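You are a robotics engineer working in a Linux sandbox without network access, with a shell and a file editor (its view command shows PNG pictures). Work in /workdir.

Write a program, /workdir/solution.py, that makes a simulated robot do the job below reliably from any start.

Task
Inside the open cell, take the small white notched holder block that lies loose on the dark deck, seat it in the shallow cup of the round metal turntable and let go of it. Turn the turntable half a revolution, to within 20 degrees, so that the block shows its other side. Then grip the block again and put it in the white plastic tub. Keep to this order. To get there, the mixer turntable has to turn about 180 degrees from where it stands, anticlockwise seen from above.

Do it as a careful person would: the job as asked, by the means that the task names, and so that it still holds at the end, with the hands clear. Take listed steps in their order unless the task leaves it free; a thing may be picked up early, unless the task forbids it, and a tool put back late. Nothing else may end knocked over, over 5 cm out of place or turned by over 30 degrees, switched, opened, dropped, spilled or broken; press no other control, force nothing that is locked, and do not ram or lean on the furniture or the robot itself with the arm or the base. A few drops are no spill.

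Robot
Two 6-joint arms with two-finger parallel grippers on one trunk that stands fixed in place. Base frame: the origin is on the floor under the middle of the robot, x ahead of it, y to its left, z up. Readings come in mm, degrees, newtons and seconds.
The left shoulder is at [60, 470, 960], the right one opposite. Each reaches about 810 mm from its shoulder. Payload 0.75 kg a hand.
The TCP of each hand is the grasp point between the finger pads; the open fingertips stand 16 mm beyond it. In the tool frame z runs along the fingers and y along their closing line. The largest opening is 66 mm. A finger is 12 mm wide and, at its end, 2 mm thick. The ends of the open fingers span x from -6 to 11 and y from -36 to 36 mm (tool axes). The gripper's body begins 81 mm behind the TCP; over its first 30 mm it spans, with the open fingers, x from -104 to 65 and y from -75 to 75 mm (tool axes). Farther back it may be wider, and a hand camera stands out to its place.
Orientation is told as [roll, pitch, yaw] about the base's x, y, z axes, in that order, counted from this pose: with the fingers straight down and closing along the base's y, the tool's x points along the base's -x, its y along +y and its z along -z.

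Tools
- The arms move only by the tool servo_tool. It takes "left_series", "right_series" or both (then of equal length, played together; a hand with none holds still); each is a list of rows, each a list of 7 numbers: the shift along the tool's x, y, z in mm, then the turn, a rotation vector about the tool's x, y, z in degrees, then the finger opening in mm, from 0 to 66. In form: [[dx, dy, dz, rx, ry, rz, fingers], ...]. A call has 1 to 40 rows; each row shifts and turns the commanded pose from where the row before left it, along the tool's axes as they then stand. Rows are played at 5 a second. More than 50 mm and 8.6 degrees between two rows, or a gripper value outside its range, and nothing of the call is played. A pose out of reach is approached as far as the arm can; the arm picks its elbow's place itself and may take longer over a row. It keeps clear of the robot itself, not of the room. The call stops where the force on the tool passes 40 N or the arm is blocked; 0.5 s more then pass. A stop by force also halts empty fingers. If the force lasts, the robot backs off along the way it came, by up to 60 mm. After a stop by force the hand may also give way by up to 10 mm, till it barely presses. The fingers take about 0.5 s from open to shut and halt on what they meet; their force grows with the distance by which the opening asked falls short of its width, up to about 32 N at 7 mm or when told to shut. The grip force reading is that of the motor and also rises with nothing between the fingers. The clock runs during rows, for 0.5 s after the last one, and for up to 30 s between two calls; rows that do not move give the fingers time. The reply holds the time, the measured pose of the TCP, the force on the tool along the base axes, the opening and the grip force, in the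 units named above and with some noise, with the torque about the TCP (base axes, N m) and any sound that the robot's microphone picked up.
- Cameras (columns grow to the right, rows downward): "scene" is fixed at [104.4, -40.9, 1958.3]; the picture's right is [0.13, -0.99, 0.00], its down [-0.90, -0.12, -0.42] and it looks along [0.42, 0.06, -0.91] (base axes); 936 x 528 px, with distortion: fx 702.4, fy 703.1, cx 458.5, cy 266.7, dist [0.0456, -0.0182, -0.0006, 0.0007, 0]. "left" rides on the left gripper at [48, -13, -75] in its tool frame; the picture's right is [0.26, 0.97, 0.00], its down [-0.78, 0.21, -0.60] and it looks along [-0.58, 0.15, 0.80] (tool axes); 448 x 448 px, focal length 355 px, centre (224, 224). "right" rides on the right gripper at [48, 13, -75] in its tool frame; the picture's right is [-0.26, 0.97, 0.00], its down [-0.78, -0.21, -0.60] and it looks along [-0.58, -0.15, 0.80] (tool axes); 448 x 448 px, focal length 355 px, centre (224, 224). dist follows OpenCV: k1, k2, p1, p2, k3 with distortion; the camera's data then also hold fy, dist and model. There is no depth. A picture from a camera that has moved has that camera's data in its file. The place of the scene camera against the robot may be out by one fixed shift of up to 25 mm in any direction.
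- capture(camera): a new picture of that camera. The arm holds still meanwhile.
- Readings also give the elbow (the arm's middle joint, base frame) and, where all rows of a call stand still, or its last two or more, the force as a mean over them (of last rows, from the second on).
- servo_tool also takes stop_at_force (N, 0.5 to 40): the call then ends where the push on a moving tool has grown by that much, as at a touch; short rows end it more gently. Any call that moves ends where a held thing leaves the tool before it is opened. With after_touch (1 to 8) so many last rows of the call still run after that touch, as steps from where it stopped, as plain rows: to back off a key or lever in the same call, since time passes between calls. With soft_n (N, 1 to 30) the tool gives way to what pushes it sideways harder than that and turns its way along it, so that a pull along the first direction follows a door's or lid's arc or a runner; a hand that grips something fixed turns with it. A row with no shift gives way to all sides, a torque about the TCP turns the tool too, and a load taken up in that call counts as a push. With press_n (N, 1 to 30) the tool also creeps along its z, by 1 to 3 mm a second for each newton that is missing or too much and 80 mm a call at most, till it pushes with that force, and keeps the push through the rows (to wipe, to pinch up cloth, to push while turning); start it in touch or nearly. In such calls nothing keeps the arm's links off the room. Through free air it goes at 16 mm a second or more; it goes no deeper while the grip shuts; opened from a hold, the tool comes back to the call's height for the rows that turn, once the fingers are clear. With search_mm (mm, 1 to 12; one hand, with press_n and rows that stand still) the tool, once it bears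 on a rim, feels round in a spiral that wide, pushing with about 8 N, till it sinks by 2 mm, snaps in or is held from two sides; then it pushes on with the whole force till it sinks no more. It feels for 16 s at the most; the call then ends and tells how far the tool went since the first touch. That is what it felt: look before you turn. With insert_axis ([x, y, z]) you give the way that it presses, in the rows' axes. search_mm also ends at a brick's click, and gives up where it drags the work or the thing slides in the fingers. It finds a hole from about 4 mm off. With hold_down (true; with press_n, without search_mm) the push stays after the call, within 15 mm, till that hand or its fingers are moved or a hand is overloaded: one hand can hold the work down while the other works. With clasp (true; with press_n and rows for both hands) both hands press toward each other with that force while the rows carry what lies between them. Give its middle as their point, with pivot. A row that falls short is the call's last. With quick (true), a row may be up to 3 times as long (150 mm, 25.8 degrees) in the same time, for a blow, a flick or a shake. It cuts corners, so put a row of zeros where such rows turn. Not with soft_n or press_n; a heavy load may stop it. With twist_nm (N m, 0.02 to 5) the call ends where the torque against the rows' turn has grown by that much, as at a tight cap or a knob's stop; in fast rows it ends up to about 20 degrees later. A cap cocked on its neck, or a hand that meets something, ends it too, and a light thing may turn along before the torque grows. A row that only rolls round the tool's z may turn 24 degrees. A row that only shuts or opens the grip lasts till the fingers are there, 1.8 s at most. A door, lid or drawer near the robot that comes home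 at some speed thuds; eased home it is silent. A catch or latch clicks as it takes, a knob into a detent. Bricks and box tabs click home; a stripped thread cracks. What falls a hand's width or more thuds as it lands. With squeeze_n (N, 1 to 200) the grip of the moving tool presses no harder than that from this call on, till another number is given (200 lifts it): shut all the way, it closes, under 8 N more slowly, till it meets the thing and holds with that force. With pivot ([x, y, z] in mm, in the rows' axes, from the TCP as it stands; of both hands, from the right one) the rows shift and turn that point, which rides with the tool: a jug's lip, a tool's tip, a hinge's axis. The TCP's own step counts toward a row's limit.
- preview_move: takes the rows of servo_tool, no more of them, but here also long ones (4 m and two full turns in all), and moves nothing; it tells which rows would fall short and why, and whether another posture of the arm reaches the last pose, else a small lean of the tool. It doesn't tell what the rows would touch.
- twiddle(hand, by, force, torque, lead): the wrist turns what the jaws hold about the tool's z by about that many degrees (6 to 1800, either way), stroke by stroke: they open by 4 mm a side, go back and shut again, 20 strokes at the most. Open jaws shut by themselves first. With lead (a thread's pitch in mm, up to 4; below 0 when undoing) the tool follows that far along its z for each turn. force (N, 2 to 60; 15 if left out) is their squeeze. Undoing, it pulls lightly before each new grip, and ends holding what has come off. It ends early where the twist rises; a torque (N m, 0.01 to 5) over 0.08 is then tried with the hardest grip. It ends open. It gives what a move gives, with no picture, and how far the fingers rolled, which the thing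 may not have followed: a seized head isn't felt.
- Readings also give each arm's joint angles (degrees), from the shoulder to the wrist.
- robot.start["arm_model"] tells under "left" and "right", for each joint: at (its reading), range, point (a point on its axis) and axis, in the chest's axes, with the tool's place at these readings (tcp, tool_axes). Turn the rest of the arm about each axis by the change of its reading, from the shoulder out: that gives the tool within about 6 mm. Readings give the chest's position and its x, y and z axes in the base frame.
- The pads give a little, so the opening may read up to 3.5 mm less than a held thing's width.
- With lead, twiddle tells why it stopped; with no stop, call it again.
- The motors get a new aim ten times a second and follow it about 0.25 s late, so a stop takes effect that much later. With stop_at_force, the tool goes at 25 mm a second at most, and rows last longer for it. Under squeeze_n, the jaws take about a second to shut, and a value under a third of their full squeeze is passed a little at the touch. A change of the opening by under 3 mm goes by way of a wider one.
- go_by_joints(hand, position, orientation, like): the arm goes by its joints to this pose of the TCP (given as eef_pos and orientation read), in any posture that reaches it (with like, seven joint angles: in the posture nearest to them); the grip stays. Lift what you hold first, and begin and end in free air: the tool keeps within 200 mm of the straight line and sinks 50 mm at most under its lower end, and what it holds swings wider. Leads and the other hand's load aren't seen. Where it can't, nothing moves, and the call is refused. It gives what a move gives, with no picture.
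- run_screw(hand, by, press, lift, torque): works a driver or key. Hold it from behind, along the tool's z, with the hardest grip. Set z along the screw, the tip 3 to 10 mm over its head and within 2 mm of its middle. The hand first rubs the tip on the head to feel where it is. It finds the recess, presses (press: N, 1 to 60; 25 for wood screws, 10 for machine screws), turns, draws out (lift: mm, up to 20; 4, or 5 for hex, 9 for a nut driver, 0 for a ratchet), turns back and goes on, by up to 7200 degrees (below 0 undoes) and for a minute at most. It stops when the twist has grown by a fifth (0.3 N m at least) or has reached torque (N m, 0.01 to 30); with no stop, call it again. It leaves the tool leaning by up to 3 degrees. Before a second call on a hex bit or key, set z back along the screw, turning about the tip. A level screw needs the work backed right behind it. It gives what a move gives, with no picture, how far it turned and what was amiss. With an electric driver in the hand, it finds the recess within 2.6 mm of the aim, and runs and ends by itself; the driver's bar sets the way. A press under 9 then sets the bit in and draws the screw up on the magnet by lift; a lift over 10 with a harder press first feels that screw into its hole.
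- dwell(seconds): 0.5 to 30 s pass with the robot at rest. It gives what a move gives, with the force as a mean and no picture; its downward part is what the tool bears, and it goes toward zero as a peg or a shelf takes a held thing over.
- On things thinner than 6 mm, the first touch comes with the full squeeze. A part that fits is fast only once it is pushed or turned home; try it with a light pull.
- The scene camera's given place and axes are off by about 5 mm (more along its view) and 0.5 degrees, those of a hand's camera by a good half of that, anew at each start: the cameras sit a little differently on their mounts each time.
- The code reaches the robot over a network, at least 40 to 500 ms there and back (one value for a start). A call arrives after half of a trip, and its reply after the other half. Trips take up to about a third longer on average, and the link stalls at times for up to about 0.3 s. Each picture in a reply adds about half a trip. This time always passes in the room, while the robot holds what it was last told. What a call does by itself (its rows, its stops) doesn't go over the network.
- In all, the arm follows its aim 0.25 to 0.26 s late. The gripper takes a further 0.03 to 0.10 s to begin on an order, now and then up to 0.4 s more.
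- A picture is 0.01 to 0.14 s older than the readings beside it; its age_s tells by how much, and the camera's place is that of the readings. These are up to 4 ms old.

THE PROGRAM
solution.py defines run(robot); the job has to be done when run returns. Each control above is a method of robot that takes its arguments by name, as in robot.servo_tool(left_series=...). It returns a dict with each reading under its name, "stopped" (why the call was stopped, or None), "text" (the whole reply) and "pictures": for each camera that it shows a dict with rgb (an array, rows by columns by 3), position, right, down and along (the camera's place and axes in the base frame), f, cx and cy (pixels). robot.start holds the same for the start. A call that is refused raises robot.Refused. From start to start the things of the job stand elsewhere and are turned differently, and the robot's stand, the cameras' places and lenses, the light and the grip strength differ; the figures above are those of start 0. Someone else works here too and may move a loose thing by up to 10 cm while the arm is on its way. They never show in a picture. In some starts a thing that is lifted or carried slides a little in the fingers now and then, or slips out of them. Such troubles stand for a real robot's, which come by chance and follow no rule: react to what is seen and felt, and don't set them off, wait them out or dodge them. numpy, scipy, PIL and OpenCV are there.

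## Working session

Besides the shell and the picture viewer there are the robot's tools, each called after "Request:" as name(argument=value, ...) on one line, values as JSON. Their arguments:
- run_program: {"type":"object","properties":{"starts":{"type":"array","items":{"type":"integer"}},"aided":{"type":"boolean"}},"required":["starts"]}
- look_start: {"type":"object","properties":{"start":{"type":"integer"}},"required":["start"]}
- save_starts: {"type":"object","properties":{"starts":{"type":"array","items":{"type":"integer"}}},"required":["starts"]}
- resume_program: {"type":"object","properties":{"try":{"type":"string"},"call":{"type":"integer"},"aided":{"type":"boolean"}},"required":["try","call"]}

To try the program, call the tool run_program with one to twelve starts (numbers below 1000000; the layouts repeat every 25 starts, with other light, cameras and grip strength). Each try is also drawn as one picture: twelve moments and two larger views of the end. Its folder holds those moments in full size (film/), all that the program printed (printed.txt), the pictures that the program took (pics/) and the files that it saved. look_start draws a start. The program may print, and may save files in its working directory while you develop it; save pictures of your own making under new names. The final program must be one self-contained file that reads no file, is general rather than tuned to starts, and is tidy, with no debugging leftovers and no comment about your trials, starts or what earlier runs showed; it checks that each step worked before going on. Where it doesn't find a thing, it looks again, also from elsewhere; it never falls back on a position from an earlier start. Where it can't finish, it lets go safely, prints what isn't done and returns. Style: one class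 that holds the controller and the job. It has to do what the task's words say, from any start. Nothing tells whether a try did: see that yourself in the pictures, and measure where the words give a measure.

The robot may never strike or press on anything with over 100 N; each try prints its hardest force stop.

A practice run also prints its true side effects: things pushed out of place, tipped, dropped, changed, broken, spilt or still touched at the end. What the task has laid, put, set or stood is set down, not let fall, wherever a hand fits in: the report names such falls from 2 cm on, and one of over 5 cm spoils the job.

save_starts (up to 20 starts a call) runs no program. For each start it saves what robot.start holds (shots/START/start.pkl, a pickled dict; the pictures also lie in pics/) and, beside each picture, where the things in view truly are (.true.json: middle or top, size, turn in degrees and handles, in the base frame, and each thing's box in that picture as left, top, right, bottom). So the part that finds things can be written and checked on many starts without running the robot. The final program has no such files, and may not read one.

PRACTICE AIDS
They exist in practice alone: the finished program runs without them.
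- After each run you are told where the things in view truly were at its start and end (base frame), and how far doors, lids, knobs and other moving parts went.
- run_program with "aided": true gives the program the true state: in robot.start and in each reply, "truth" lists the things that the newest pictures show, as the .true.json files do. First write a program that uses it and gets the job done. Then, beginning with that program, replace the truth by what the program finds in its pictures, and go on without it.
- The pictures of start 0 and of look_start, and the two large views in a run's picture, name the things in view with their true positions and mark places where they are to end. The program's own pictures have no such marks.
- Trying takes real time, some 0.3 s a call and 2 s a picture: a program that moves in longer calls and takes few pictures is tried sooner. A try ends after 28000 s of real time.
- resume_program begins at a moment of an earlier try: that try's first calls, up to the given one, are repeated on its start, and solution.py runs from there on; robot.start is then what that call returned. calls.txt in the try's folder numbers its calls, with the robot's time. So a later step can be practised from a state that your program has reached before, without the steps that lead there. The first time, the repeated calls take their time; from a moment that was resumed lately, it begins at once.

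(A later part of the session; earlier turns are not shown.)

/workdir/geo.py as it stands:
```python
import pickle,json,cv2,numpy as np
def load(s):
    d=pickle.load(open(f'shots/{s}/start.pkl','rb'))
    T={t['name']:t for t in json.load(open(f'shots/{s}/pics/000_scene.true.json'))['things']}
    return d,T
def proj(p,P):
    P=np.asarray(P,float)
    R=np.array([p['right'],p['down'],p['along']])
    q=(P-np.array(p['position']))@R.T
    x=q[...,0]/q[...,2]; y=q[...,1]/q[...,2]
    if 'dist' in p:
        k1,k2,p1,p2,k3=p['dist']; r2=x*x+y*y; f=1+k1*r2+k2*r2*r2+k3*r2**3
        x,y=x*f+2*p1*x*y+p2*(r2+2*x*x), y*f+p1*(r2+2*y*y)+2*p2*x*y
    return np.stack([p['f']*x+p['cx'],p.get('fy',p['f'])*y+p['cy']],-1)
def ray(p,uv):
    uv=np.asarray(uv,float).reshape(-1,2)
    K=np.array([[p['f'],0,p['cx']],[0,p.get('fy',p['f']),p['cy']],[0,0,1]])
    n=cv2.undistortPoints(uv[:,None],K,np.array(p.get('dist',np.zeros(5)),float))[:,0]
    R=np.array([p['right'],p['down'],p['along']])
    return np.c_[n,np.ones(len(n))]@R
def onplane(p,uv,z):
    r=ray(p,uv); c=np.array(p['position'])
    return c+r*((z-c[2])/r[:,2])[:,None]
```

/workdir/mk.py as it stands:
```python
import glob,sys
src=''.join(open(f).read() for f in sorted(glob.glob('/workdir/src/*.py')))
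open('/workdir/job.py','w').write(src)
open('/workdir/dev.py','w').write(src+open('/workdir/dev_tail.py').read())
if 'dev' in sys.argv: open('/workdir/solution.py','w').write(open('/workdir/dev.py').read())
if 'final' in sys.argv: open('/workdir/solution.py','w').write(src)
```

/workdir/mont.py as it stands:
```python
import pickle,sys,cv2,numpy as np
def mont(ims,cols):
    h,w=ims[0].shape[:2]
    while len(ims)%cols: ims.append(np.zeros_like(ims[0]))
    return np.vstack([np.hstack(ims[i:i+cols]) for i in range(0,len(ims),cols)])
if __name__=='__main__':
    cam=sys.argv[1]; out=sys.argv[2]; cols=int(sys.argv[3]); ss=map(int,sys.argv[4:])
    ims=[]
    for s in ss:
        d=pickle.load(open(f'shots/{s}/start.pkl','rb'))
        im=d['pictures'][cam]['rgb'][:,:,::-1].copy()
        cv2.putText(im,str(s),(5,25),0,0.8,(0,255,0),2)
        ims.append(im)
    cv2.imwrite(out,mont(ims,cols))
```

```bash
cd /workdir; cat rp.py; cat ev.py; cat tp.py; cat dev_tail.py; cat ed.py; cat off.py; ls runs | tail -30; ls runs/010_start13
```

```text
"""replay a logged try offline: rp.py RUN out.png call-numbers...  (uses the try's own solution.py so that the calls match)"""
import os; os.environ['OMP_NUM_THREADS']='1'; os.environ['OPENBLAS_NUM_THREADS']='1'
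import sys,pickle,importlib.util,copy,io,contextlib,cv2,numpy as np
from mont import mont
from types import SimpleNamespace
def draw(j,view,names,z=1,state=None):
    im=cv2.resize(view.picture['rgb'][:,:,::-1],None,fx=z,fy=z,interpolation=cv2.INTER_CUBIC)
    for n in names:
        _,px,nr=j.outline(view,n,j.state if state is None else state)[:3]
        for p,q in zip(px,nr):
            if abs(p).max()>3000: continue
            a=((p+.5)*z-.5); f=view.free[int(np.clip(p[1],0,view.free.shape[0]-1)),int(np.clip(p[0],0,view.free.shape[1]-1))]
            cv2.line(im,tuple((a*16).astype(int).tolist()),tuple(((a+q*2.5)*16).astype(int).tolist()),((0,200,0) if n in view.found else (0,0,255)) if f else (255,128,0),1,cv2.LINE_AA,4)
    return im
class Play:
    class Refused(Exception): pass
    def __init__(s,L): s.L=L; s.start=L[0][2]; s.i=0
    def __getattr__(s,name):
        def call(**kw):
            s.i+=1
            if s.i>=len(s.L) or s.L[s.i][0]!=name: raise KeyboardInterrupt
            return s.L[s.i][2]
        return call
FIELDS='state covariance anchor seen holder hand read width mount finger_fits read_at_picture'.split()
def snaps(run):
    """belief before each look"""
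    f=f'runs/{run}/snaps.pkl'
    if os.path.exists(f): return pickle.load(open(f,'rb'))
    sp=importlib.util.spec_from_file_location('m',f'runs/{run}/solution.py'); m=importlib.util.module_from_spec(sp); sp.loader.exec_module(m)
    L=pickle.load(open(f'runs/{run}/log.pkl','rb')); r=Play(L); j=m.Job(r); out=[]; ex=j.examine
    def examine(c,p):
        out.append((r.i,c,p,copy.deepcopy({k:getattr(j,k) for k in FIELDS}))); return ex(c,p)
    j.examine=examine
    try:
        with contextlib.redirect_stdout(io.StringIO()): j.run()
    except (KeyboardInterrupt,Exception): pass
    pickle.dump((L[0][2],out),open(f,'wb')); return L[0][2],out
def restore(start,snap):
    import job
    j=job.Job(SimpleNamespace(start=start)); j.__dict__.update(copy.deepcopy(snap)); return j
if __name__=='__main__':
    start,S=snaps(sys.argv[1]); ims=[]
    for i,c,p,snap in S:
        if str(i) in sys.argv[3:]:
            j=restore(start,snap); v=j.examine(c,p); im=draw(j,v,sorted(j.seen))
            if c=='scene': im=cv2.resize(im,(448,448))
            cv2.putText(im,str(i),(5,25),0,0.8,(0,255,255),2); ims.append(im)
    cv2.imwrite(sys.argv[2],mont(ims,min(4,len(ims))))
"""re-examine every logged look with the current code: ev.py RUN..."""
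from rp import *
import job,time
np.set_printoptions(linewidth=200,suppress=True,precision=1)
A=job.Job.accept
def acc(s,v,n,f): s.last=getattr(s,'last',{}); s.last[n]=f; A(s,v,n,f)
job.Job.accept=acc
for run in sys.argv[1:]:
    start,S=snaps(run); out=[]
    for i,c,p,snap in S[2:]:
        j=restore(start,snap); b0=j.local_pose('block') if 'block' in j.seen else None; v=j.examine(c,p); t=[]
        for n in sorted(j.seen):
            if n in v.found:
                d=job.step(b0,j.local_pose(n)) if n=='block' else np.zeros(6)
                t.append(f'{n[0]}{100*j.last[n].share:.0f}'+(f'[{job.norm(d[:3]):.0f}mm {job.norm(d[3:]):.0f}d]' if job.norm(d[:3])>1.5 or job.norm(d[3:])>1.5 else ''))
            elif j.in_sight(v,n): t.append(n[0].upper()+'!')
        out.append(f'{i}{"s" if c=="scene" else ""}:'+','.join(t))
    print(run,' '.join(out))
from off import *
import sys
def world(s):
    d,T=load(s); j=Job(SimpleNamespace(start=d)); c=T['mixer cup']['top']; t=T['plastic tub']; b=T['large syringe holder']; z=[0]*6
    j.attach('cup','base',frame((c[0]+1.4,c[1],j.CUP_HEIGHT),j.CUP_TILT),z); j.attach('tub','base',frame([*t['centre'][:2],900],(0,0,t['yaw'])),z)
    j.attach('block','base',frame([*b['centre'][:2],915.6],(0,0,b['yaw'])),z); j.seen={'cup','tub','block'}; return j
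def chain(j,goal):
    out=[]; plan=None
    for _ in range(5):
        try: plan=j.plan_carry(goal,plan is not None and plan.ground=='base')
        except j.Setback as e: return out+['FAIL']
        j.hand=plan.hand; ch=plan.choice; G=j.grasp(ch[:6],j.local_pose('block'))[0]; B,T=j.placement(plan,ch[6:],inverse(G))[:2]
        L=inverse(j.pose(plan.ground))@B; S=j.settled(L,plan.ground); q=j.joints_for(plan.hand,T)[0]
        out.append(f'{plan.hand[0]}>{plan.ground} {plan.cost:.0f} lean {60*ch[2]:.0f} q4 {q[2]:.0f} fall {L[2,3]-S[2,3]:.0f} tilt {np.degrees(np.arccos(L[2,2])):.0f}')
        j.attach('block',plan.ground,S,[0]*6)
        if plan.ground==goal: return out
    return out+['LOOP']
if __name__=='__main__':
  for s in map(int,sys.argv[2:]):
    j=world(s); t0=time.process_time()
    if sys.argv[1]=='n': print(s,' | '.join(chain(j,'cup')+chain(j,'tub')),'%.0fs'%(time.process_time()-t0),flush=True)
    else:
      for k in (1,2,3):
        j=world(s); p=j.local_pose('block'); j.attach('block','base',j.settled(spin(2,0)@frame(p[:3,3])@spin(2,np.random.uniform(0,360))@j.RESTS[k],'base'),[0]*6)
        print(s,k,' | '.join(chain(j,sys.argv[1])),'%.0fs'%(time.process_time()-t0),flush=True)


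# ======== development wrapper ========
FIELDS='state covariance anchor seen holder hand read width mount finger_fits read_at_picture'.split()
import copy, pickle, time, traceback, builtins, sys
class Rec:
    def __init__(s, robot):
        s.r = robot; s.start = robot.start; s.Refused = robot.Refused; s.log = [("start", {}, robot.start)]; s.t = 0
    def __getattr__(s, name):
        def call(**kw):
            r = getattr(s.r, name)(**kw); s.log.append((name, kw, r)); s.t = r.get("t", s.t); return r
        return call
def instrument(job, out, draw=None):
    np.set_printoptions(linewidth=220, suppress=True, precision=1)
    def say(*a): out.write("%5.0f #%d " % (job.robot.t, len(job.robot.log) - 1) + " ".join(map(str, a)) + "\n"); out.flush()
    job.say = say; job.lags = []
    def around(name, before=None, after=None):
        f = getattr(job, name)
        def g(*a, **k):
            if before: before(*a, **k)
            t0 = time.process_time(); r = f(*a, **k)
            if after: after(r, time.process_time() - t0, *a, **k)
            return r
        setattr(job, name, g)
    fits = {}
    def P(n):
        p = job.local_pose(n); return "%s@%s %s yaw %.0f tilt %.0f" % (n, job.anchor[n][0], p[:3, 3], np.degrees(np.arctan2(p[1, 0], p[0, 0])), np.degrees(np.arccos(np.clip(p[2, 2], -1, 1))))
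    around("accept", lambda v, n, f: fits.__setitem__(n, f))
    def F(n): return "%s %.2f/%.1f/%.0f" % (n, fits[n].share, fits[n].shown, fits[n].surprise)
    def looked(v, t, c, p):
        say("  look", c, "|", " ".join(F(n) for n in sorted(v.found)), "|", P("block") if "block" in v.found else "", "missed", [n for n in sorted(job.seen - v.found) if job.in_sight(v, n)])
        if draw: draw(v)
    job.snaps = []
    around("examine", lambda c, p: job.snaps.append((len(job.robot.log) - 1, c, p, copy.deepcopy({k: getattr(job, k) for k in FIELDS}))), looked)
    def searched(r, t, v, n, *a):
        say("  search", n, a, (F(n) + " " + P(n)) if r else "NONE", "%.0fs" % t)
        if draw and r: draw(v)
    around("search", None, searched)
    def driven(r, t, path, pace, free=True):
        h = job.hand; last = job.robot.log[-1][2]
        say("  drive", h[0], pace, "q", job.joints(h).round(), "dq", job.joints(h) - path[-1], "d", job.pose(h)[:3, 3] - job.links(h, path[-1])[2][:3, 3], "at", job.pose(h)[:3, 3].round(), "F", np.round(last[h + "_wrist_force"]), "w", job.width[h])
    around("drive", None, driven)
    around("play", None, lambda r, t, c: r and say("  STOP", r[:200]))
    around("grip", None, lambda r, t, o: say("  grip", o, job.width[job.hand], job.robot.log[-1][2].get(job.hand + "_grasp_force")))
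    for n in ("plan_transfer", "plan_put", "plan_stroke"):
        around(n, None, lambda r, t, *a, n=n, **k: say("  " + n, (a[0].hand, a[0].ground, a[0].rest[2, :3].round(), "lying" if k.get("lying") is not None else "") if n != "plan_stroke" else a[0], "cost %.1f" % r[1], np.round(r[0] * 100).astype(int), "%.0fs" % t))
    for n in ("locate", "pick", "put", "stroke", "deliver", "use", "park", "recover"):
        around(n, lambda *a, n=n, **k: say(n.upper(), *[x for x in a if not isinstance(x, SimpleNamespace)], *[(x.hand, x.ground, round(x.cost)) for x in a if isinstance(x, SimpleNamespace)]))
def run(robot):
    rec = Rec(robot); job = Job(rec); instrument(job, open("log.txt", "w"))
    try: job.run()
    except Exception: print(traceback.format_exc()[-700:])
    finally:
        pickle.dump((robot.start, job.snaps), open("snaps.pkl", "wb"))
        pickle.dump([(n, k, {a: b for a, b in r.items() if a != "pictures"}) for n, k, r in rec.log], open("log.pkl", "wb"))
    print("t=%.0f calls=%d cpu=%.0f" % (rec.t, len(rec.log), time.process_time()))
class Ed:
    def __init__(s,f): s.f='/workdir/src/'+f; s.s=open(s.f).read()
    def rep(s,a,b,n=1):
        assert s.s.count(a)==n,(a,s.s.count(a)); s.s=s.s.replace(a,b); return s
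    def cut(s,a,b,new):
        i=s.s.index(a); k=s.s.index(b,i+1) if b else len(s.s); s.s=s.s[:i]+new+s.s[k:]; return s
    def save(s): open(s.f,'w').write(s.s)
import os; os.environ['OMP_NUM_THREADS']='1'; os.environ['OPENBLAS_NUM_THREADS']='1'
from job import *
import pickle,json,time
from geo import load
from mont import mont
from lg import pics
np.set_printoptions(linewidth=200,suppress=True,precision=2)
def mount(h):
    s=1 if h=='left' else -1
    return Job.camera_pose(dict(position=(48.25,-12.7*s,-74.5),right=(.256*s,.9667,0),down=(-.7758,.2054*s,-.5967),along=(-.5768,.1529*s,.8025)))
def blank():
    j=Job.__new__(Job); j.read={h:j.PARKED[h] for h in j.SIDE}; j.read_at_picture={}; j.seen=set(); j.holder=None; j.finger_fits={'left':0,'right':0}; j.width={'left':66,'right':66}; j.mount={h:mount(h) for h in j.SIDE}; j.start_filter(); return j
def draw(j,view,names,z=1,state=None):
    im=cv2.resize(view.picture['rgb'][:,:,::-1],None,fx=z,fy=z,interpolation=cv2.INTER_CUBIC)
    for n in names:
        _,px,nr=j.outline(view,n,j.state if state is None else state)
        for p,q in zip(px,nr):
            if abs(p).max()>3000: continue
            a=((p+.5)*z-.5); f=view.free[int(np.clip(p[1],0,view.free.shape[0]-1)),int(np.clip(p[0],0,view.free.shape[1]-1))]
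            cv2.line(im,tuple((a*16).astype(int).tolist()),tuple(((a+q*2*z)*16).astype(int).tolist()),(0,0,255) if f else (255,128,0),1,cv2.LINE_AA,4)
    return im
006_start12
006_start23
006_start35
006_start48
007_start3
008_start0
008_start1
008_start17
008_start23
008_start8
009_start10
009_start11
009_start12
009_start14
009_start2
009_start4
009_start5
009_start6
009_start7
009_start9
010_start11
010_start13
010_start15
010_start16
010_start18
010_start19
010_start20
010_start21
010_start22
010_start24
calls.txt
film
film.png
log.pkl
log.txt
pics
printed.txt
snaps.pkl
solution.py
```

```bash
cd /workdir; cut -c1-200 runs/010_start13/log.txt | sed -n 95,260p
```

```text
  140 #54   grip 20 19.4 0.1
  140 #54   plan_stroke 93.78589341157817 cost 3.3 [-12  37   9   0  54] 0s
  144 #55   drive l 22 q [  23.   31.   60.    0.   80. -135.] dq [-0.1 -0.4  0.  -0.   0.  -0. ] d [-0.2  0.8  3.5] at [554. 257. 990.] F [-12.   6.  -6.] w 19.4
  144 #56   look left | block 0.82/0.4/0 cup 0.82/0.2/1 | block@cup [-0.1 -2.5 17.6] yaw -136 tilt 0 missed []
  144 #56   plan_stroke 93.78589341157817 cost 3.3 [-12  37   9   0  54] 0s
  148 #57   drive l 7 q [  23.   33.   62.    0.   76. -135.] dq [-0.1 -0.   0.1  0.   0.  -0.2] d [ 0.2  1.2 -0.1] at [561. 256. 958.] F [-6.  3. -4.] w 19.4
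  148 #58   look left | block 0.58/0.2/0 cup 0.72/0.3/0 | block@cup [-0.1 -2.5 17.6] yaw -136 tilt 0 missed []
  150 #59   drive l 7 q [  23.   34.   62.    0.   74. -135.] dq [-0.   0.2 -0.5 -0.   0.2 -0. ] d [ 1.6 -0.4  1.4] at [566. 254. 944.] F [-0.  0. -1.] w 19.4
  150 #60   look left | block 0.64/0.1/0 cup 0.62/0.3/0 | block@cup [-0.1 -2.5 17.6] yaw -136 tilt 0 missed []
  152 #61   grip 0 6.5 26.2
  160 #62   drive l 6 q [ 34.  33.  67.  -3.  64. -30.] dq [-0.2  0.1 -0.3  0.1  0.3 -0.6] d [0.9 0.9 0.8] at [534. 165. 940.] F [-13.  10.  -1.] w 6.5
  162 #63   grip 20 20.5 0.0
  165 #64   drive l 7 q [ 34.  30.  64.  -3.  71. -30.] dq [-0.2  0.2  0.1  0.   0.1 -0.3] d [ 0.3  1.9 -2.6] at [524. 168. 981.] F [ 4. -4. -0.] w 20.5
  166 #65   grip 66 65.9 0.1
  166 #65 LOCATE block
  170 #66   drive l 22 q [ 31.  22.  61. -23.  80. -78.] dq [-0.1  0.1 -0.3  0.3 -0.1 -0.1] d [ 0.8 -0.8  0.8] at [ 546.  262. 1076.] F [11. -7.  7.] w 65.9
  170 #67   look left | block 0.69/1.0/1 cup 0.94/1.0/0 tub 0.83/0.2/1 | block@cup [ 2.5 -0.6 17.3] yaw -42 tilt 0 missed []
  170 #67 DELIVER tub
  170 #67   grip 66 65.9 None
  170 #67 LOCATE block False
  172 #68   drive l 22 q [ 32.  22.  61. -24.  80. -79.] dq [-0.  -0.1  0.3  0.2 -0.1  0.1] d [-0.6  0.1 -1.4] at [ 545.  260. 1074.] F [-4.  2. -3.] w 65.9
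  172 #69   look left | block 0.73/1.0/1 cup 0.92/1.0/0 tub 0.79/0.2/0 | block@cup [ 2.6 -0.7 17. ] yaw -42 tilt 0 missed []
  172 #69   plan_transfer ('right', 'tub', array([0., 0., 1.]), '') cost 1165.8 [  63  -90   43 -100 -100   76   77   12    6   90   86    6  -41] 7s
  172 #69   plan_transfer ('right', 'tub', array([0., 0., 1.]), 'lying') cost 128.8 [-11 -65 -68  -6 -52 -64  73  99 100  82  77  21 -81] 4s
  172 #69   plan_transfer ('left', 'base', array([0., 0., 1.]), '') cost 2.1 [-48  26  -9   0  52 100 -42  34 -20   0   0 -65  58] 6s
  172 #69 PICK ('left', 'base', 2)
  172 #69   grip 66 65.9 None
  172 #69   plan_transfer ('left', 'base', array([0., 0., 1.]), '') cost 2.1 [-48  26  -9   0  52 100 -42  34 -20   0   0 -65  58] 1s
  202 #71   drive l 22 q [ 28.  27.  60.  -3.  75. 166.] dq [ 0.1 -0.2 -0.1  0.1  0.3 -0.2] d [-1.  -0.3  2.7] at [ 552.  217. 1023.] F [ 5. -3.  2.] w 65.9
  202 #72   look left | block 0.99/0.5/8 cup 0.73/0.6/0 | block@cup [ 2.4 -0.3 17.8] yaw -42 tilt 0 missed []
  202 #72   plan_transfer ('left', 'base', array([0., 0., 1.]), '') cost 2.2 [-48  26  -9   0  52 100 -43  35 -19   0   0 -65  59] 1s
  206 #73   drive l 7 q [ 28.  31.  62.  -3.  70. 166.] dq [-0.1 -0.   0.   0.  -0.1 -0.2] d [0.8 0.9 0.2] at [564. 214. 985.] F [-7.  4. -5.] w 65.9
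  206 #74   look left | block 0.86/0.6/2 cup 0.74/0.4/0 | block@cup [ 2.4 -0.3 17.8] yaw -42 tilt 0 missed []
  209 #75   drive l 7 q [ 28.  33.  63.  -4.  65. 167.] dq [-0.  -0.   0.3 -0.1 -0.4  0.1] d [ 0.3  0.4 -1.1] at [573. 211. 953.] F [ 5. -2.  0.] w 65.9
  209 #76   look left | block 0.85/0.6/2 cup 0.80/0.3/0 | block@cup [ 2.4 -0.3 17.8] yaw -42 tilt 0 missed []
  211 #77   grip 0 34.3 26.0
  211 #78   look left | block 0.93/0.4/0 cup 0.81/0.2/0 | block@left [23.9  0.  12.1] yaw 0 tilt 175 missed []
  215 #79   drive l 7 q [ 28.  28.  60.  -4.  75. 167.] dq [ 0.  -0.   0.2 -0.1  0.1 -0.1] d [-0.9  0.4 -1.5] at [ 551.  217. 1020.] F [ 0.  1. -2.] w 34.3
  215 #79 PUT ('left', 'base', 2)
  215 #80   look left | block 0.89/0.4/1 cup 0.74/0.4/0 | block@left [23.9  0.  12.1] yaw 0 tilt 175 missed []
  215 #80   plan_put ('left', 'base', array([0., 0., 1.]), '') cost 1.8 [-43  35 -19   0   0 -65  59] 0s
  232 #82   drive l 16 q [  46.   32.   61.   -1.   82. -168.] dq [-0.1 -0.  -0.1  0.1  0.2  0.2] d [-0.1  0.5  0.5] at [427.  92. 966.] F [-6.  6. -3.] w 34.3
  232 #83   look left | block 0.89/0.4/6 | block@left [24.   0.  12.2] yaw 0 tilt 175 missed []
  232 #83   plan_put ('left', 'base', array([0., 0., 1.]), '') cost 1.8 [-43  35 -19   0   0 -65  59] 0s
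  235 #84   drive l 7 q [  46.   33.   65.   -1.   77. -168.] dq [ 0.1  0.3 -0.1 -0.1  0.1  0.1] d [-0.1 -0.5 -1.9] at [429.  90. 936.] F [  9. -10.   1.] w 34.3
  235 #85   look left | block 0.80/0.5/18 | block@left [24.1  0.  12.4] yaw 0 tilt 175 missed []
  237 #86   drive l 4 q [  46.   33.   67.   -1.   74. -168.] dq [ 0.1 -0.3  0.5  0.  -0.3 -0.1] d [-1.3  0.3 -0. ] at [428.  91. 926.] F [-4.  4. -3.] w 34.3
  239 #87   grip 45 45.4 0.0
  242 #88   drive l 7 q [  46.   32.   61.   -1.   81. -168.] dq [-0.  -0.1 -0.4  0.   0.2  0.1] d [ 0.6 -0.5  3.2] at [428.  91. 969.] F [-0. -1. -2.] w 45.4
  243 #89   grip 66 65.9 0.1
  243 #89   grip 66 65.9 0.1
  243 #89 LOCATE block True
  246 #90   drive l 22 q [  40.   26.   60.   -2.   70. -152.] dq [-0.1  0.1  0.7  0.2 -0.4 -0.1] d [-0.3  0.5 -5.1] at [ 495.  112. 1044.] F [ 16. -15.   7.] w 65.9
  246 #91   look left | block 1.00/1.0/1 cup 0.92/0.2/1 | block@base [448.   77.5 915.5] yaw -35 tilt 0 missed []
  246 #91   plan_transfer ('right', 'tub', array([0., 0., 1.]), '') cost 299.6 [ -14  -79    1 -100  -94   72   99   77   52   69   69  -95   95] 8s
  246 #91   plan_transfer ('right', 'tub', array([0., 0., 1.]), 'lying') cost 63.6 [-35  44 -35  -4 -55  23  61  31   6  93  89   6 -44] 5s
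  246 #91   plan_transfer ('left', 'base', array([0., 0., 1.]), '') cost 3.9 [ -69   99  -48    0   45  100 -100  -29   -2    0    0  -65  100] 7s
  246 #91 PICK ('left', 'base', 4)
  246 #91   grip 66 65.9 None
  246 #91   plan_transfer ('left', 'base', array([0., 0., 1.]), '') cost 3.9 [ -69   99  -48    0   45  100 -100  -29   -2    0    0  -65  100] 1s
  270 #92   drive l 22 q [  49.    9.   97.  -10.   47. -160.] dq [-0.2  0.2 -0.   0.1  0.1 -0.1] d [ 1.1  1.1 -1.2] at [395. 116. 992.] F [ 4. -4. -0.] w 65.9
  270 #93   look left | block 0.99/0.7/2 | block@base [448.   77.4 915.6] yaw -35 tilt 0 missed []
  270 #93   plan_transfer ('left', 'base', array([0., 0., 1.]), '') cost 3.9 [ -69   99  -48    0   45  100 -100  -29   -2    0    0  -65  100] 1s
  274 #94   drive l 7 q [  49.   14.   96.  -11.   42. -159.] dq [-0.  -0.1 -0.2 -0.2  0.1  0.2] d [ 0.7 -0.1  2.2] at [411. 103. 957.] F [ 7. -9.  4.] w 65.9
  274 #95   look left | block 0.88/0.8/1 | block@base [448.2  77.1 915.6] yaw -35 tilt 0 missed []
  277 #96   drive l 7 q [  49.   20.   94.  -11.   38. -159.] dq [ 0.1  0.2 -0.3 -0.2  0.2  0.5] d [ 0.3 -0.8 -0.3] at [425.  92. 923.] F [ 7. -6.  0.] w 65.9
  277 #97   look left | block 0.99/0.8/1 | block@base [448.3  76.9 915.6] yaw -34 tilt 0 missed []
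  279 #98   grip 0 34.3 26.1
  279 #99   look left | block 0.96/0.5/0 | block@left [20.7 -0.  20.9] yaw 0 tilt 151 missed []
  283 #100   drive l 7 q [  50.    9.   96.  -10.   48. -159.] dq [ 0.3  0.  -0.  -0.   0.2  0.4] d [-2.  -1.2 -0.4] at [391. 113. 993.] F [ 3. -3. -0.] w 34.3
  283 #100 PUT ('left', 'base', 4)
  283 #101   look left | block 0.93/0.5/0 | block@left [20.7 -0.  20.9] yaw -0 tilt 151 missed []
  283 #101   plan_put ('left', 'base', array([0., 0., 1.]), '') cost 2.7 [-100  -29   -2    0    0  -65  100] 0s
  287 #102   drive l 16 q [  66.   37.   57.  -26.   73. -113.] dq [ 0.  -0.4  0.5  0.1 -0.1  0.3] d [-1.   1.   0.6] at [370. -21. 965.] F [ 1. -4.  2.] w 34.3
  287 #103   look left | block 0.81/0.5/0 | block@left [20.7 -0.  21. ] yaw -0 tilt 152 missed []
  287 #103   plan_put ('left', 'base', array([0., 0., 1.]), '') cost 2.7 [-100  -29   -2    0    0  -65  100] 0s
  291 #104   drive l 7 q [  64.   40.   57.  -26.   69. -113.] dq [-0.1 -0.1  0.2  0.3 -0.2 -0.3] d [-0.  0. -0.] at [386. -23. 936.] F [-2.  4. -4.] w 34.3
  291 #105   look left | block 0.95/0.5/0 | block@left [20.7 -0.  21. ] yaw -0 tilt 151 missed []
  293 #106   drive l 4 q [  64.   42.   57.  -26.   68. -113.] dq [ 0.1 -0.  -0.1  0.1  0.1  0.1] d [-1.3 -0.8  0.6] at [391. -25. 925.] F [  6. -12.   2.] w 34.3
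  295 #107   grip 45 45.4 0.0
  298 #108   drive l 7 q [  66.   38.   57.  -26.   73. -113.] dq [ 0.1 -0.2  0.8  0.1 -0.4  0.3] d [-1.7  0.4 -2.5] at [369. -22. 962.] F [  8. -19.   4.] w 45.4
  299 #109   grip 66 65.9 0.0
  299 #109   grip 66 65.9 0.0
  299 #109 LOCATE block True
  302 #110   drive l 22 q [  58.   28.   59.  -25.   71. -107.] dq [ 0.2  0.5 -0.3  0.2  0.3 -0.1] d [-1.5 -1.8 -3.5] at [ 425.   30. 1049.] F [ 2. -7.  0.] w 65.9
  302 #111   look left | block 1.00/1.0/0 | block@base [419.  -26.1 915.6] yaw -4 tilt 0 missed []
  302 #111   plan_transfer ('right', 'tub', array([0., 0., 1.]), '') cost 67.9 [-40  13 -50 -24 -63  44  48  50   6  98  90  15 -53] 6s
  302 #111 USE right
  302 #111 PARK
  316 #112   drive l 22 q [ 15. -21.  91.  -0. 110.  -0.] dq [-0.  -0.6  0.5 -0.  -0.1 -0.4] d [-2.8  0.9  0.1] at [ 285.  410. 1165.] F [ -5.  -1. -12.] w 65.9
  316 #112 LOCATE tub
  320 #113   drive r 12 q [-71. -30.  99.  -1. 112. -71.] dq [ 0.2 -0.4  0.2 -0.3  0.4 -0.1] d [-1.1  2.6  0.3] at [ 117. -639. 1159.] F [ 0.  4. -4.] w 65.9
  328 #114   drive r 20 q [ 55. -46. 110.  -0. 116.   0.] dq [ 0.3 -0.1 -0.1 -0.1 -0.2  0.5] d [0.  0.4 0.7] at [ 115. -391. 1144.] F [ 0. -3.  4.] w 65.9
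  336 #115   drive r 22 q [ 48.  28.  61. -61.  62. -99.] dq [ 0.1 -0.2  0.6  0.2 -0.2  0.6] d [-1.6  0.9 -2.5] at [ 572. -137. 1115.] F [7. 9. 4.] w 65.9
  336 #116   look right | fingers 0.95/0.9/14 tub 0.91/0.8/8 |  missed []
  336 #116 LOCATE block True
  340 #117   drive r 22 q [ 54.  23.  64. -22.  77. -99.] dq [-0.2  0.4 -0.2  0.5  0.2 -0.5] d [ 0.4  0.1 -2.8] at [ 426.  -88. 1050.] F [-1. -2. -3.] w 65.9
  340 #118   look right | block 1.00/1.0/3 fingers 0.85/0.9/0 | block@base [413.7 -28.8 915.6] yaw -5 tilt 0 missed []
  340 #118 PICK ('right', 'tub', 68)
  340 #118   grip 66 65.9 None
  340 #118   plan_transfer ('right', 'tub', array([0., 0., 1.]), '') cost 61.7 [-38   8 -43 -22 -73  42  56  46   5  88  88   2 -51] 1s
  343 #119   drive r 22 q [  65.   29.   63.  -25.   79. -108.] dq [ 0.3  0.1 -0.1  0.1  0.2 -0.2] d [-2.3  1.1 -0.2] at [ 357.  -24. 1000.] F [-3. -3. -3.] w 65.9
  343 #120   look right | block 0.92/1.0/8 | block@base [411.4 -30.6 915.5] yaw -5 tilt 0 missed []
  343 #120   plan_transfer ('right', 'tub', array([0., 0., 1.]), '') cost 59.0 [-38   8 -43 -22 -73  42  56  46   5  88  88   2 -51] 1s
  347 #121   drive r 7 q [  64.   31.   69.  -25.   72. -106.] dq [ 0.1  0.2  0.2  0.1 -0.   0.1] d [-1.1 -0.  -2.8] at [369. -28. 958.] F [ 2.  4. -0.] w 65.9
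  347 #122   look right | block 0.91/0.9/4 | block@base [411.2 -31.3 915.4] yaw -5 tilt 0 missed []
  350 #123   drive r 7 q [  63.   33.   71.  -26.   67. -104.] dq [ 0.  -0.1  0.   0.1 -0.2  0.2] d [-0.6  0.8  0.6] at [380. -28. 930.] F [-5. -9. -4.] w 65.9
  350 #124   look right | block 0.90/0.9/4 | block@base [411.  -32.  915.3] yaw -5 tilt 0 missed []
  352 #125   grip 0 34.0 25.7
  352 #126   look right | block 0.94/0.7/2 | block@right [21.1  0.3 28.5] yaw 1 tilt 154 missed []
  356 #127   drive r 7 q [  65.   28.   65.  -25.   78. -107.] dq [-0.1 -0.1  0.2  0.2 -0.4 -0.1] d [ 0.1  0.3 -0.4] at [357. -27. 999.] F [ 7. 13.  3.] w 34.0
  356 #127 PUT ('right', 'tub', 68)
  356 #128   look right | block 0.85/0.7/1 | block@right [21.   0.4 28.4] yaw 1 tilt 154 missed []
  356 #128   plan_put ('right', 'tub', array([0., 0., 1.]), '') cost 53.5 [ 58  49   5  86  85  -1 -51] 0s
  360 #129   STOP stopped in row 15 (right hand): the held thing left the tool; the commanded pose is now the measured one
  360 #129 RECOVER the block has slipped out of the fingers
  362 #130   grip 45 45.6 0.0
  363 #131   grip 66 65.6 0.2
  363 #131 LOCATE block True
  366 #132   drive r 22 q [ 52.  25.  60. -30.  80. -79.] dq [-0.1 -1.3 -0.8 -0.1  0.4 -0.4] d [-0.3 -1.8 16.6] at [ 460. -109. 1064.] F [ 3.  4. -1.] w 65.6
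  366 #133   look right | tub 0.90/0.2/2 |  missed ['block']
  366 #133   search block (True,) block 0.70/1.0/5 block@base [454.1  61.3 910.6] yaw 93 tilt 178 17s
  366 #133   plan_transfer ('right', 'tub', array([0., 0., 1.]), '') cost 247.2 [-68  47  62   5 -29  25  35  90 100  81  88 -93 -94] 6s
  366 #133   plan_transfer ('right', 'tub', array([0., 0., 1.]), 'lying') cost 60.5 [ 72  35 -36 -11 -13 -88  61  30   5 100  90   8 -58] 3s
  366 #133   plan_transfer ('right', 'base', array([ 0.,  0., -1.]), '') cost 18.5 [ -59   60   66    1   26   20 -100  -66  -25  -66   76  -71 -100] 6s
  366 #133 PICK ('right', 'base', 18)
  366 #133   grip 66 65.6 None
  366 #133   plan_transfer ('right', 'base', array([ 0.,  0., -1.]), '') cost 18.5 [ -59   60   66    1   26   20 -100  -66  -25  -66   76  -71 -100] 1s
  400 #134   drive r 22 q [ 42.  37.  56.  32.  63. -60.] dq [ 0.3 -0.2 -0.1 -0.5  0.   0.4] d [-1.2  0.9  1.4] at [454.   7. 994.] F [12. 10.  4.] w 65.6
  400 #135   look right | block 0.73/1.0/13 cup 0.88/0.3/5 | block@base [454.6  63.9 910.2] yaw 93 tilt 180 missed []
  400 #135   plan_transfer ('right', 'base', array([ 0.,  0., -1.]), '') cost 19.0 [ -59   60   66    1   26   20 -100  -66  -25  -66   76  -71 -100] 0s
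  404 #136   drive r 7 q [ 43.  42.  54.  34.  61. -61.] dq [ 0.1 -0.4  0.5  0.  -0.1 -0.2] d [-2.2  0.1  1.2] at [454.  26. 955.] F [11.  9.  3.] w 65.6
  404 #137   look right | block 0.52/1.0/15 cup 0.80/0.3/20 | block@base [454.6  63.3 911.8] yaw 93 tilt 179 missed []
  407 #138   drive r 7 q [ 44.  46.  53.  34.  59. -62.] dq [ 0.1 -0.6  0.9 -0.2 -0.  -0.4] d [-3.2 -1.3 -0.2] at [453.  38. 923.] F [-11. -10.  -4.] w 65.6
  407 #139   look right | cup 0.76/0.3/2 |  missed ['block']
  407 #139 RECOVER the block is not where it was
  411 #140   drive r 7 q [ 41.  39.  52.  33.  66. -60.] dq [-0.  -0.5  0.  -0.1  0.1 -0. ] d [-0.  -0.8  4.9] at [458.   7. 998.] F [10.  8.  5.] w 65.6
  411 #140   grip 66 65.6 0.1
  411 #140 LOCATE block True
  416 #141   drive r 22 q [  50.   30.   60.   -8.   53. -132.] dq [-0.1  0.1  0.4 -0.   0.1 -0.1] d [ 0.1 -1.8 -3.7] at [ 479.  -10. 1035.] F [-1. -1. -3.] w 65.6
  416 #142   look right | cup 0.86/0.5/14 |  missed ['block']
  416 #142   search block (True,) block 0.90/1.0/1 block@base [456.1  53.3 917.9] yaw 93 tilt 89 11s
  416 #142   plan_transfer ('right', 'tub', array([0., 0., 1.]), '') cost 60.8 [-17  62  64   9 -48  44  59  39 -94  79  87   0 -38] 7s
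  416 #142 PICK ('right', 'tub', 61)
  416 #142   grip 66 65.6 None
  416 #142   plan_transfer ('right', 'tub', array([0., 0., 1.]), '') cost 60.5 [-16  62  63  13 -50  47  60  38 -94  75  86  -2 -36] 1s
  440 #143   drive r 22 q [ 40.  36.  56.  32.  66. -62.] dq [-0.1  0.2  0.  -0.1  0.1  0. ] d [ 0.5 -0.8 -3.1] at [ 459.  -14. 1000.] F [9. 8. 1.] w 65.6
  440 #144   look right | block 0.83/1.0/4 cup 0.87/0.3/10 | block@base [455.3  53.8 916.2] yaw 93 tilt 89 missed []
  440 #144   plan_transfer ('right', 'tub', array([0., 0., 1.]), '') cost 59.6 [-16  62  63  13 -50  47  60  38 -94  75  86  -2 -36] 1s
  444 #145   drive r 7 q [ 42.  39.  58.  33.  61. -62.] dq [-0.  -0.2  0.6  0.1 -0.2  0.1] d [-1.  -0.9 -1.8] at [456.   7. 961.] F [-10.  -7.  -7.] w 65.6
  444 #146   look right | block 0.76/1.0/2 cup 0.77/0.3/4 | block@base [455.2  53.6 916. ] yaw 93 tilt 89 missed []
  447 #147   drive r 7 q [ 43.  44.  56.  33.  59. -62.] dq [ 0.   0.1 -0.2 -0.4  0.3  0.6] d [-0.  -0.5 -0.5] at [456.  24. 931.] F [10.  9.  1.] w 65.6
  447 #148   look right | block 0.64/1.0/3 cup 0.69/0.4/1 | block@base [454.9  53.5 916. ] yaw 93 tilt 89 missed []
  448 #149   grip 0 31.1 25.7
  448 #150   look right | block 0.68/0.8/1 | block@right [-15.5   0.3  30.6] yaw 180 tilt 89 missed []
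  453 #151   drive r 7 q [ 40.  35.  57.  32.  66. -62.] dq [ 0.1 -0.1  0.3 -0.4 -0.2  0. ] d [-0.8 -0.3 -1.1] at [ 457.  -13. 1000.] F [13. 11.  4.] w 31.1
  453 #151 PUT ('right', 'tub', 61)
  453 #152   look right | block 0.75/0.8/6 cup 0.62/0.3/0 | block@right [-15.1   0.4  30.3] yaw 180 tilt 89 missed []
  453 #152   plan_put ('right', 'tub', array([0., 0., 1.]), '') cost 54.2 [ 59  40 -94  75  86  -5 -38] 0s
  462 #153   drive r 16 q [  41.   38.   51.  -43.   45. -127.] dq [-0.   0.1  0.8  0.2  0.1  0.4] d [-1.  -1.  -8.2] at [ 630. -100. 1061.] F [ 4.  3. -0.] w 30.8
  462 #154   look right | block 0.71/0.8/22 tub 0.91/0.6/10 | block@right [-15.7   0.3  29.7] yaw 179 tilt 89 missed []
  462 #154   plan_put ('right', 'tub', array([0., 0., 1.]), '') cost 53.8 [ 59  40 -94  75  86  -5 -38] 0s
  464 #155   drive r 16 q [  41.   38.   50.  -43.   45. -128.] dq [-0.2  0.1 -0.   0.3 -0.1 -0.5] d [ 1.  -0.9 -1.5] at [ 633. -100. 1068.] F [ 3.  2. -2.] w 30.8
  464 #156   look right | block 0.83/0.8/10 tub 0.89/0.5/9 | block@right [-10.1   1.3  40.5] yaw 174 tilt 88 missed []
  464 #156   plan_put ('right', 'tub', array([0., 0., 1.]), '') cost 68.3 [ 59  43 -93  66  87 -10 -31] 0s
  467 #157   drive r 16 q [  42.   38.   48.  -40.   51. -130.] dq [-0.1  0.3 -0.5  0.4  0.4 -0.1] d [ 0.5 -0.2 -0.8] at [ 619.  -99. 1072.] F [7. 6. 2.] w 30.8
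```

```bash
cd /workdir; cp -r src src_010; python3 mk.py >/dev/null; python3 rp.py 010_start13 /tmp/a.png 133 135 142 144 148 150 152 154 156 158 160 171; python3 - <<'E'
import json
from geo import load
d,T=load(13)
for k,v in T.items(): print(k,{a:b for a,b in v.items() if a in('centre','top','yaw','size')})
E
```

```text
large syringe holder {'centre': [419.0, 203.0, 916.0], 'size': [60.0, 35.0, 32.0], 'yaw': 59.0}
mixer cup {'top': [592.0, 184.0, 936.0], 'size': [124.0, 124.0], 'yaw': -90.0}
mixer turntable {'centre': [593.0, 184.0, 934.0]}
plastic tub {'centre': [703.0, -120.0, 944.0], 'size': [160.0, 110.0, 88.0], 'yaw': -68.0}
folded wipe {'centre': [512.0, -659.0, 1087.0]}
loading door lock {'centre': [379.0, -353.0, 1294.0]}
loading door {'centre': [364.0, -836.0, 1422.0]}
loading door handle {'centre': [347.0, -352.0, 1370.0]}
```

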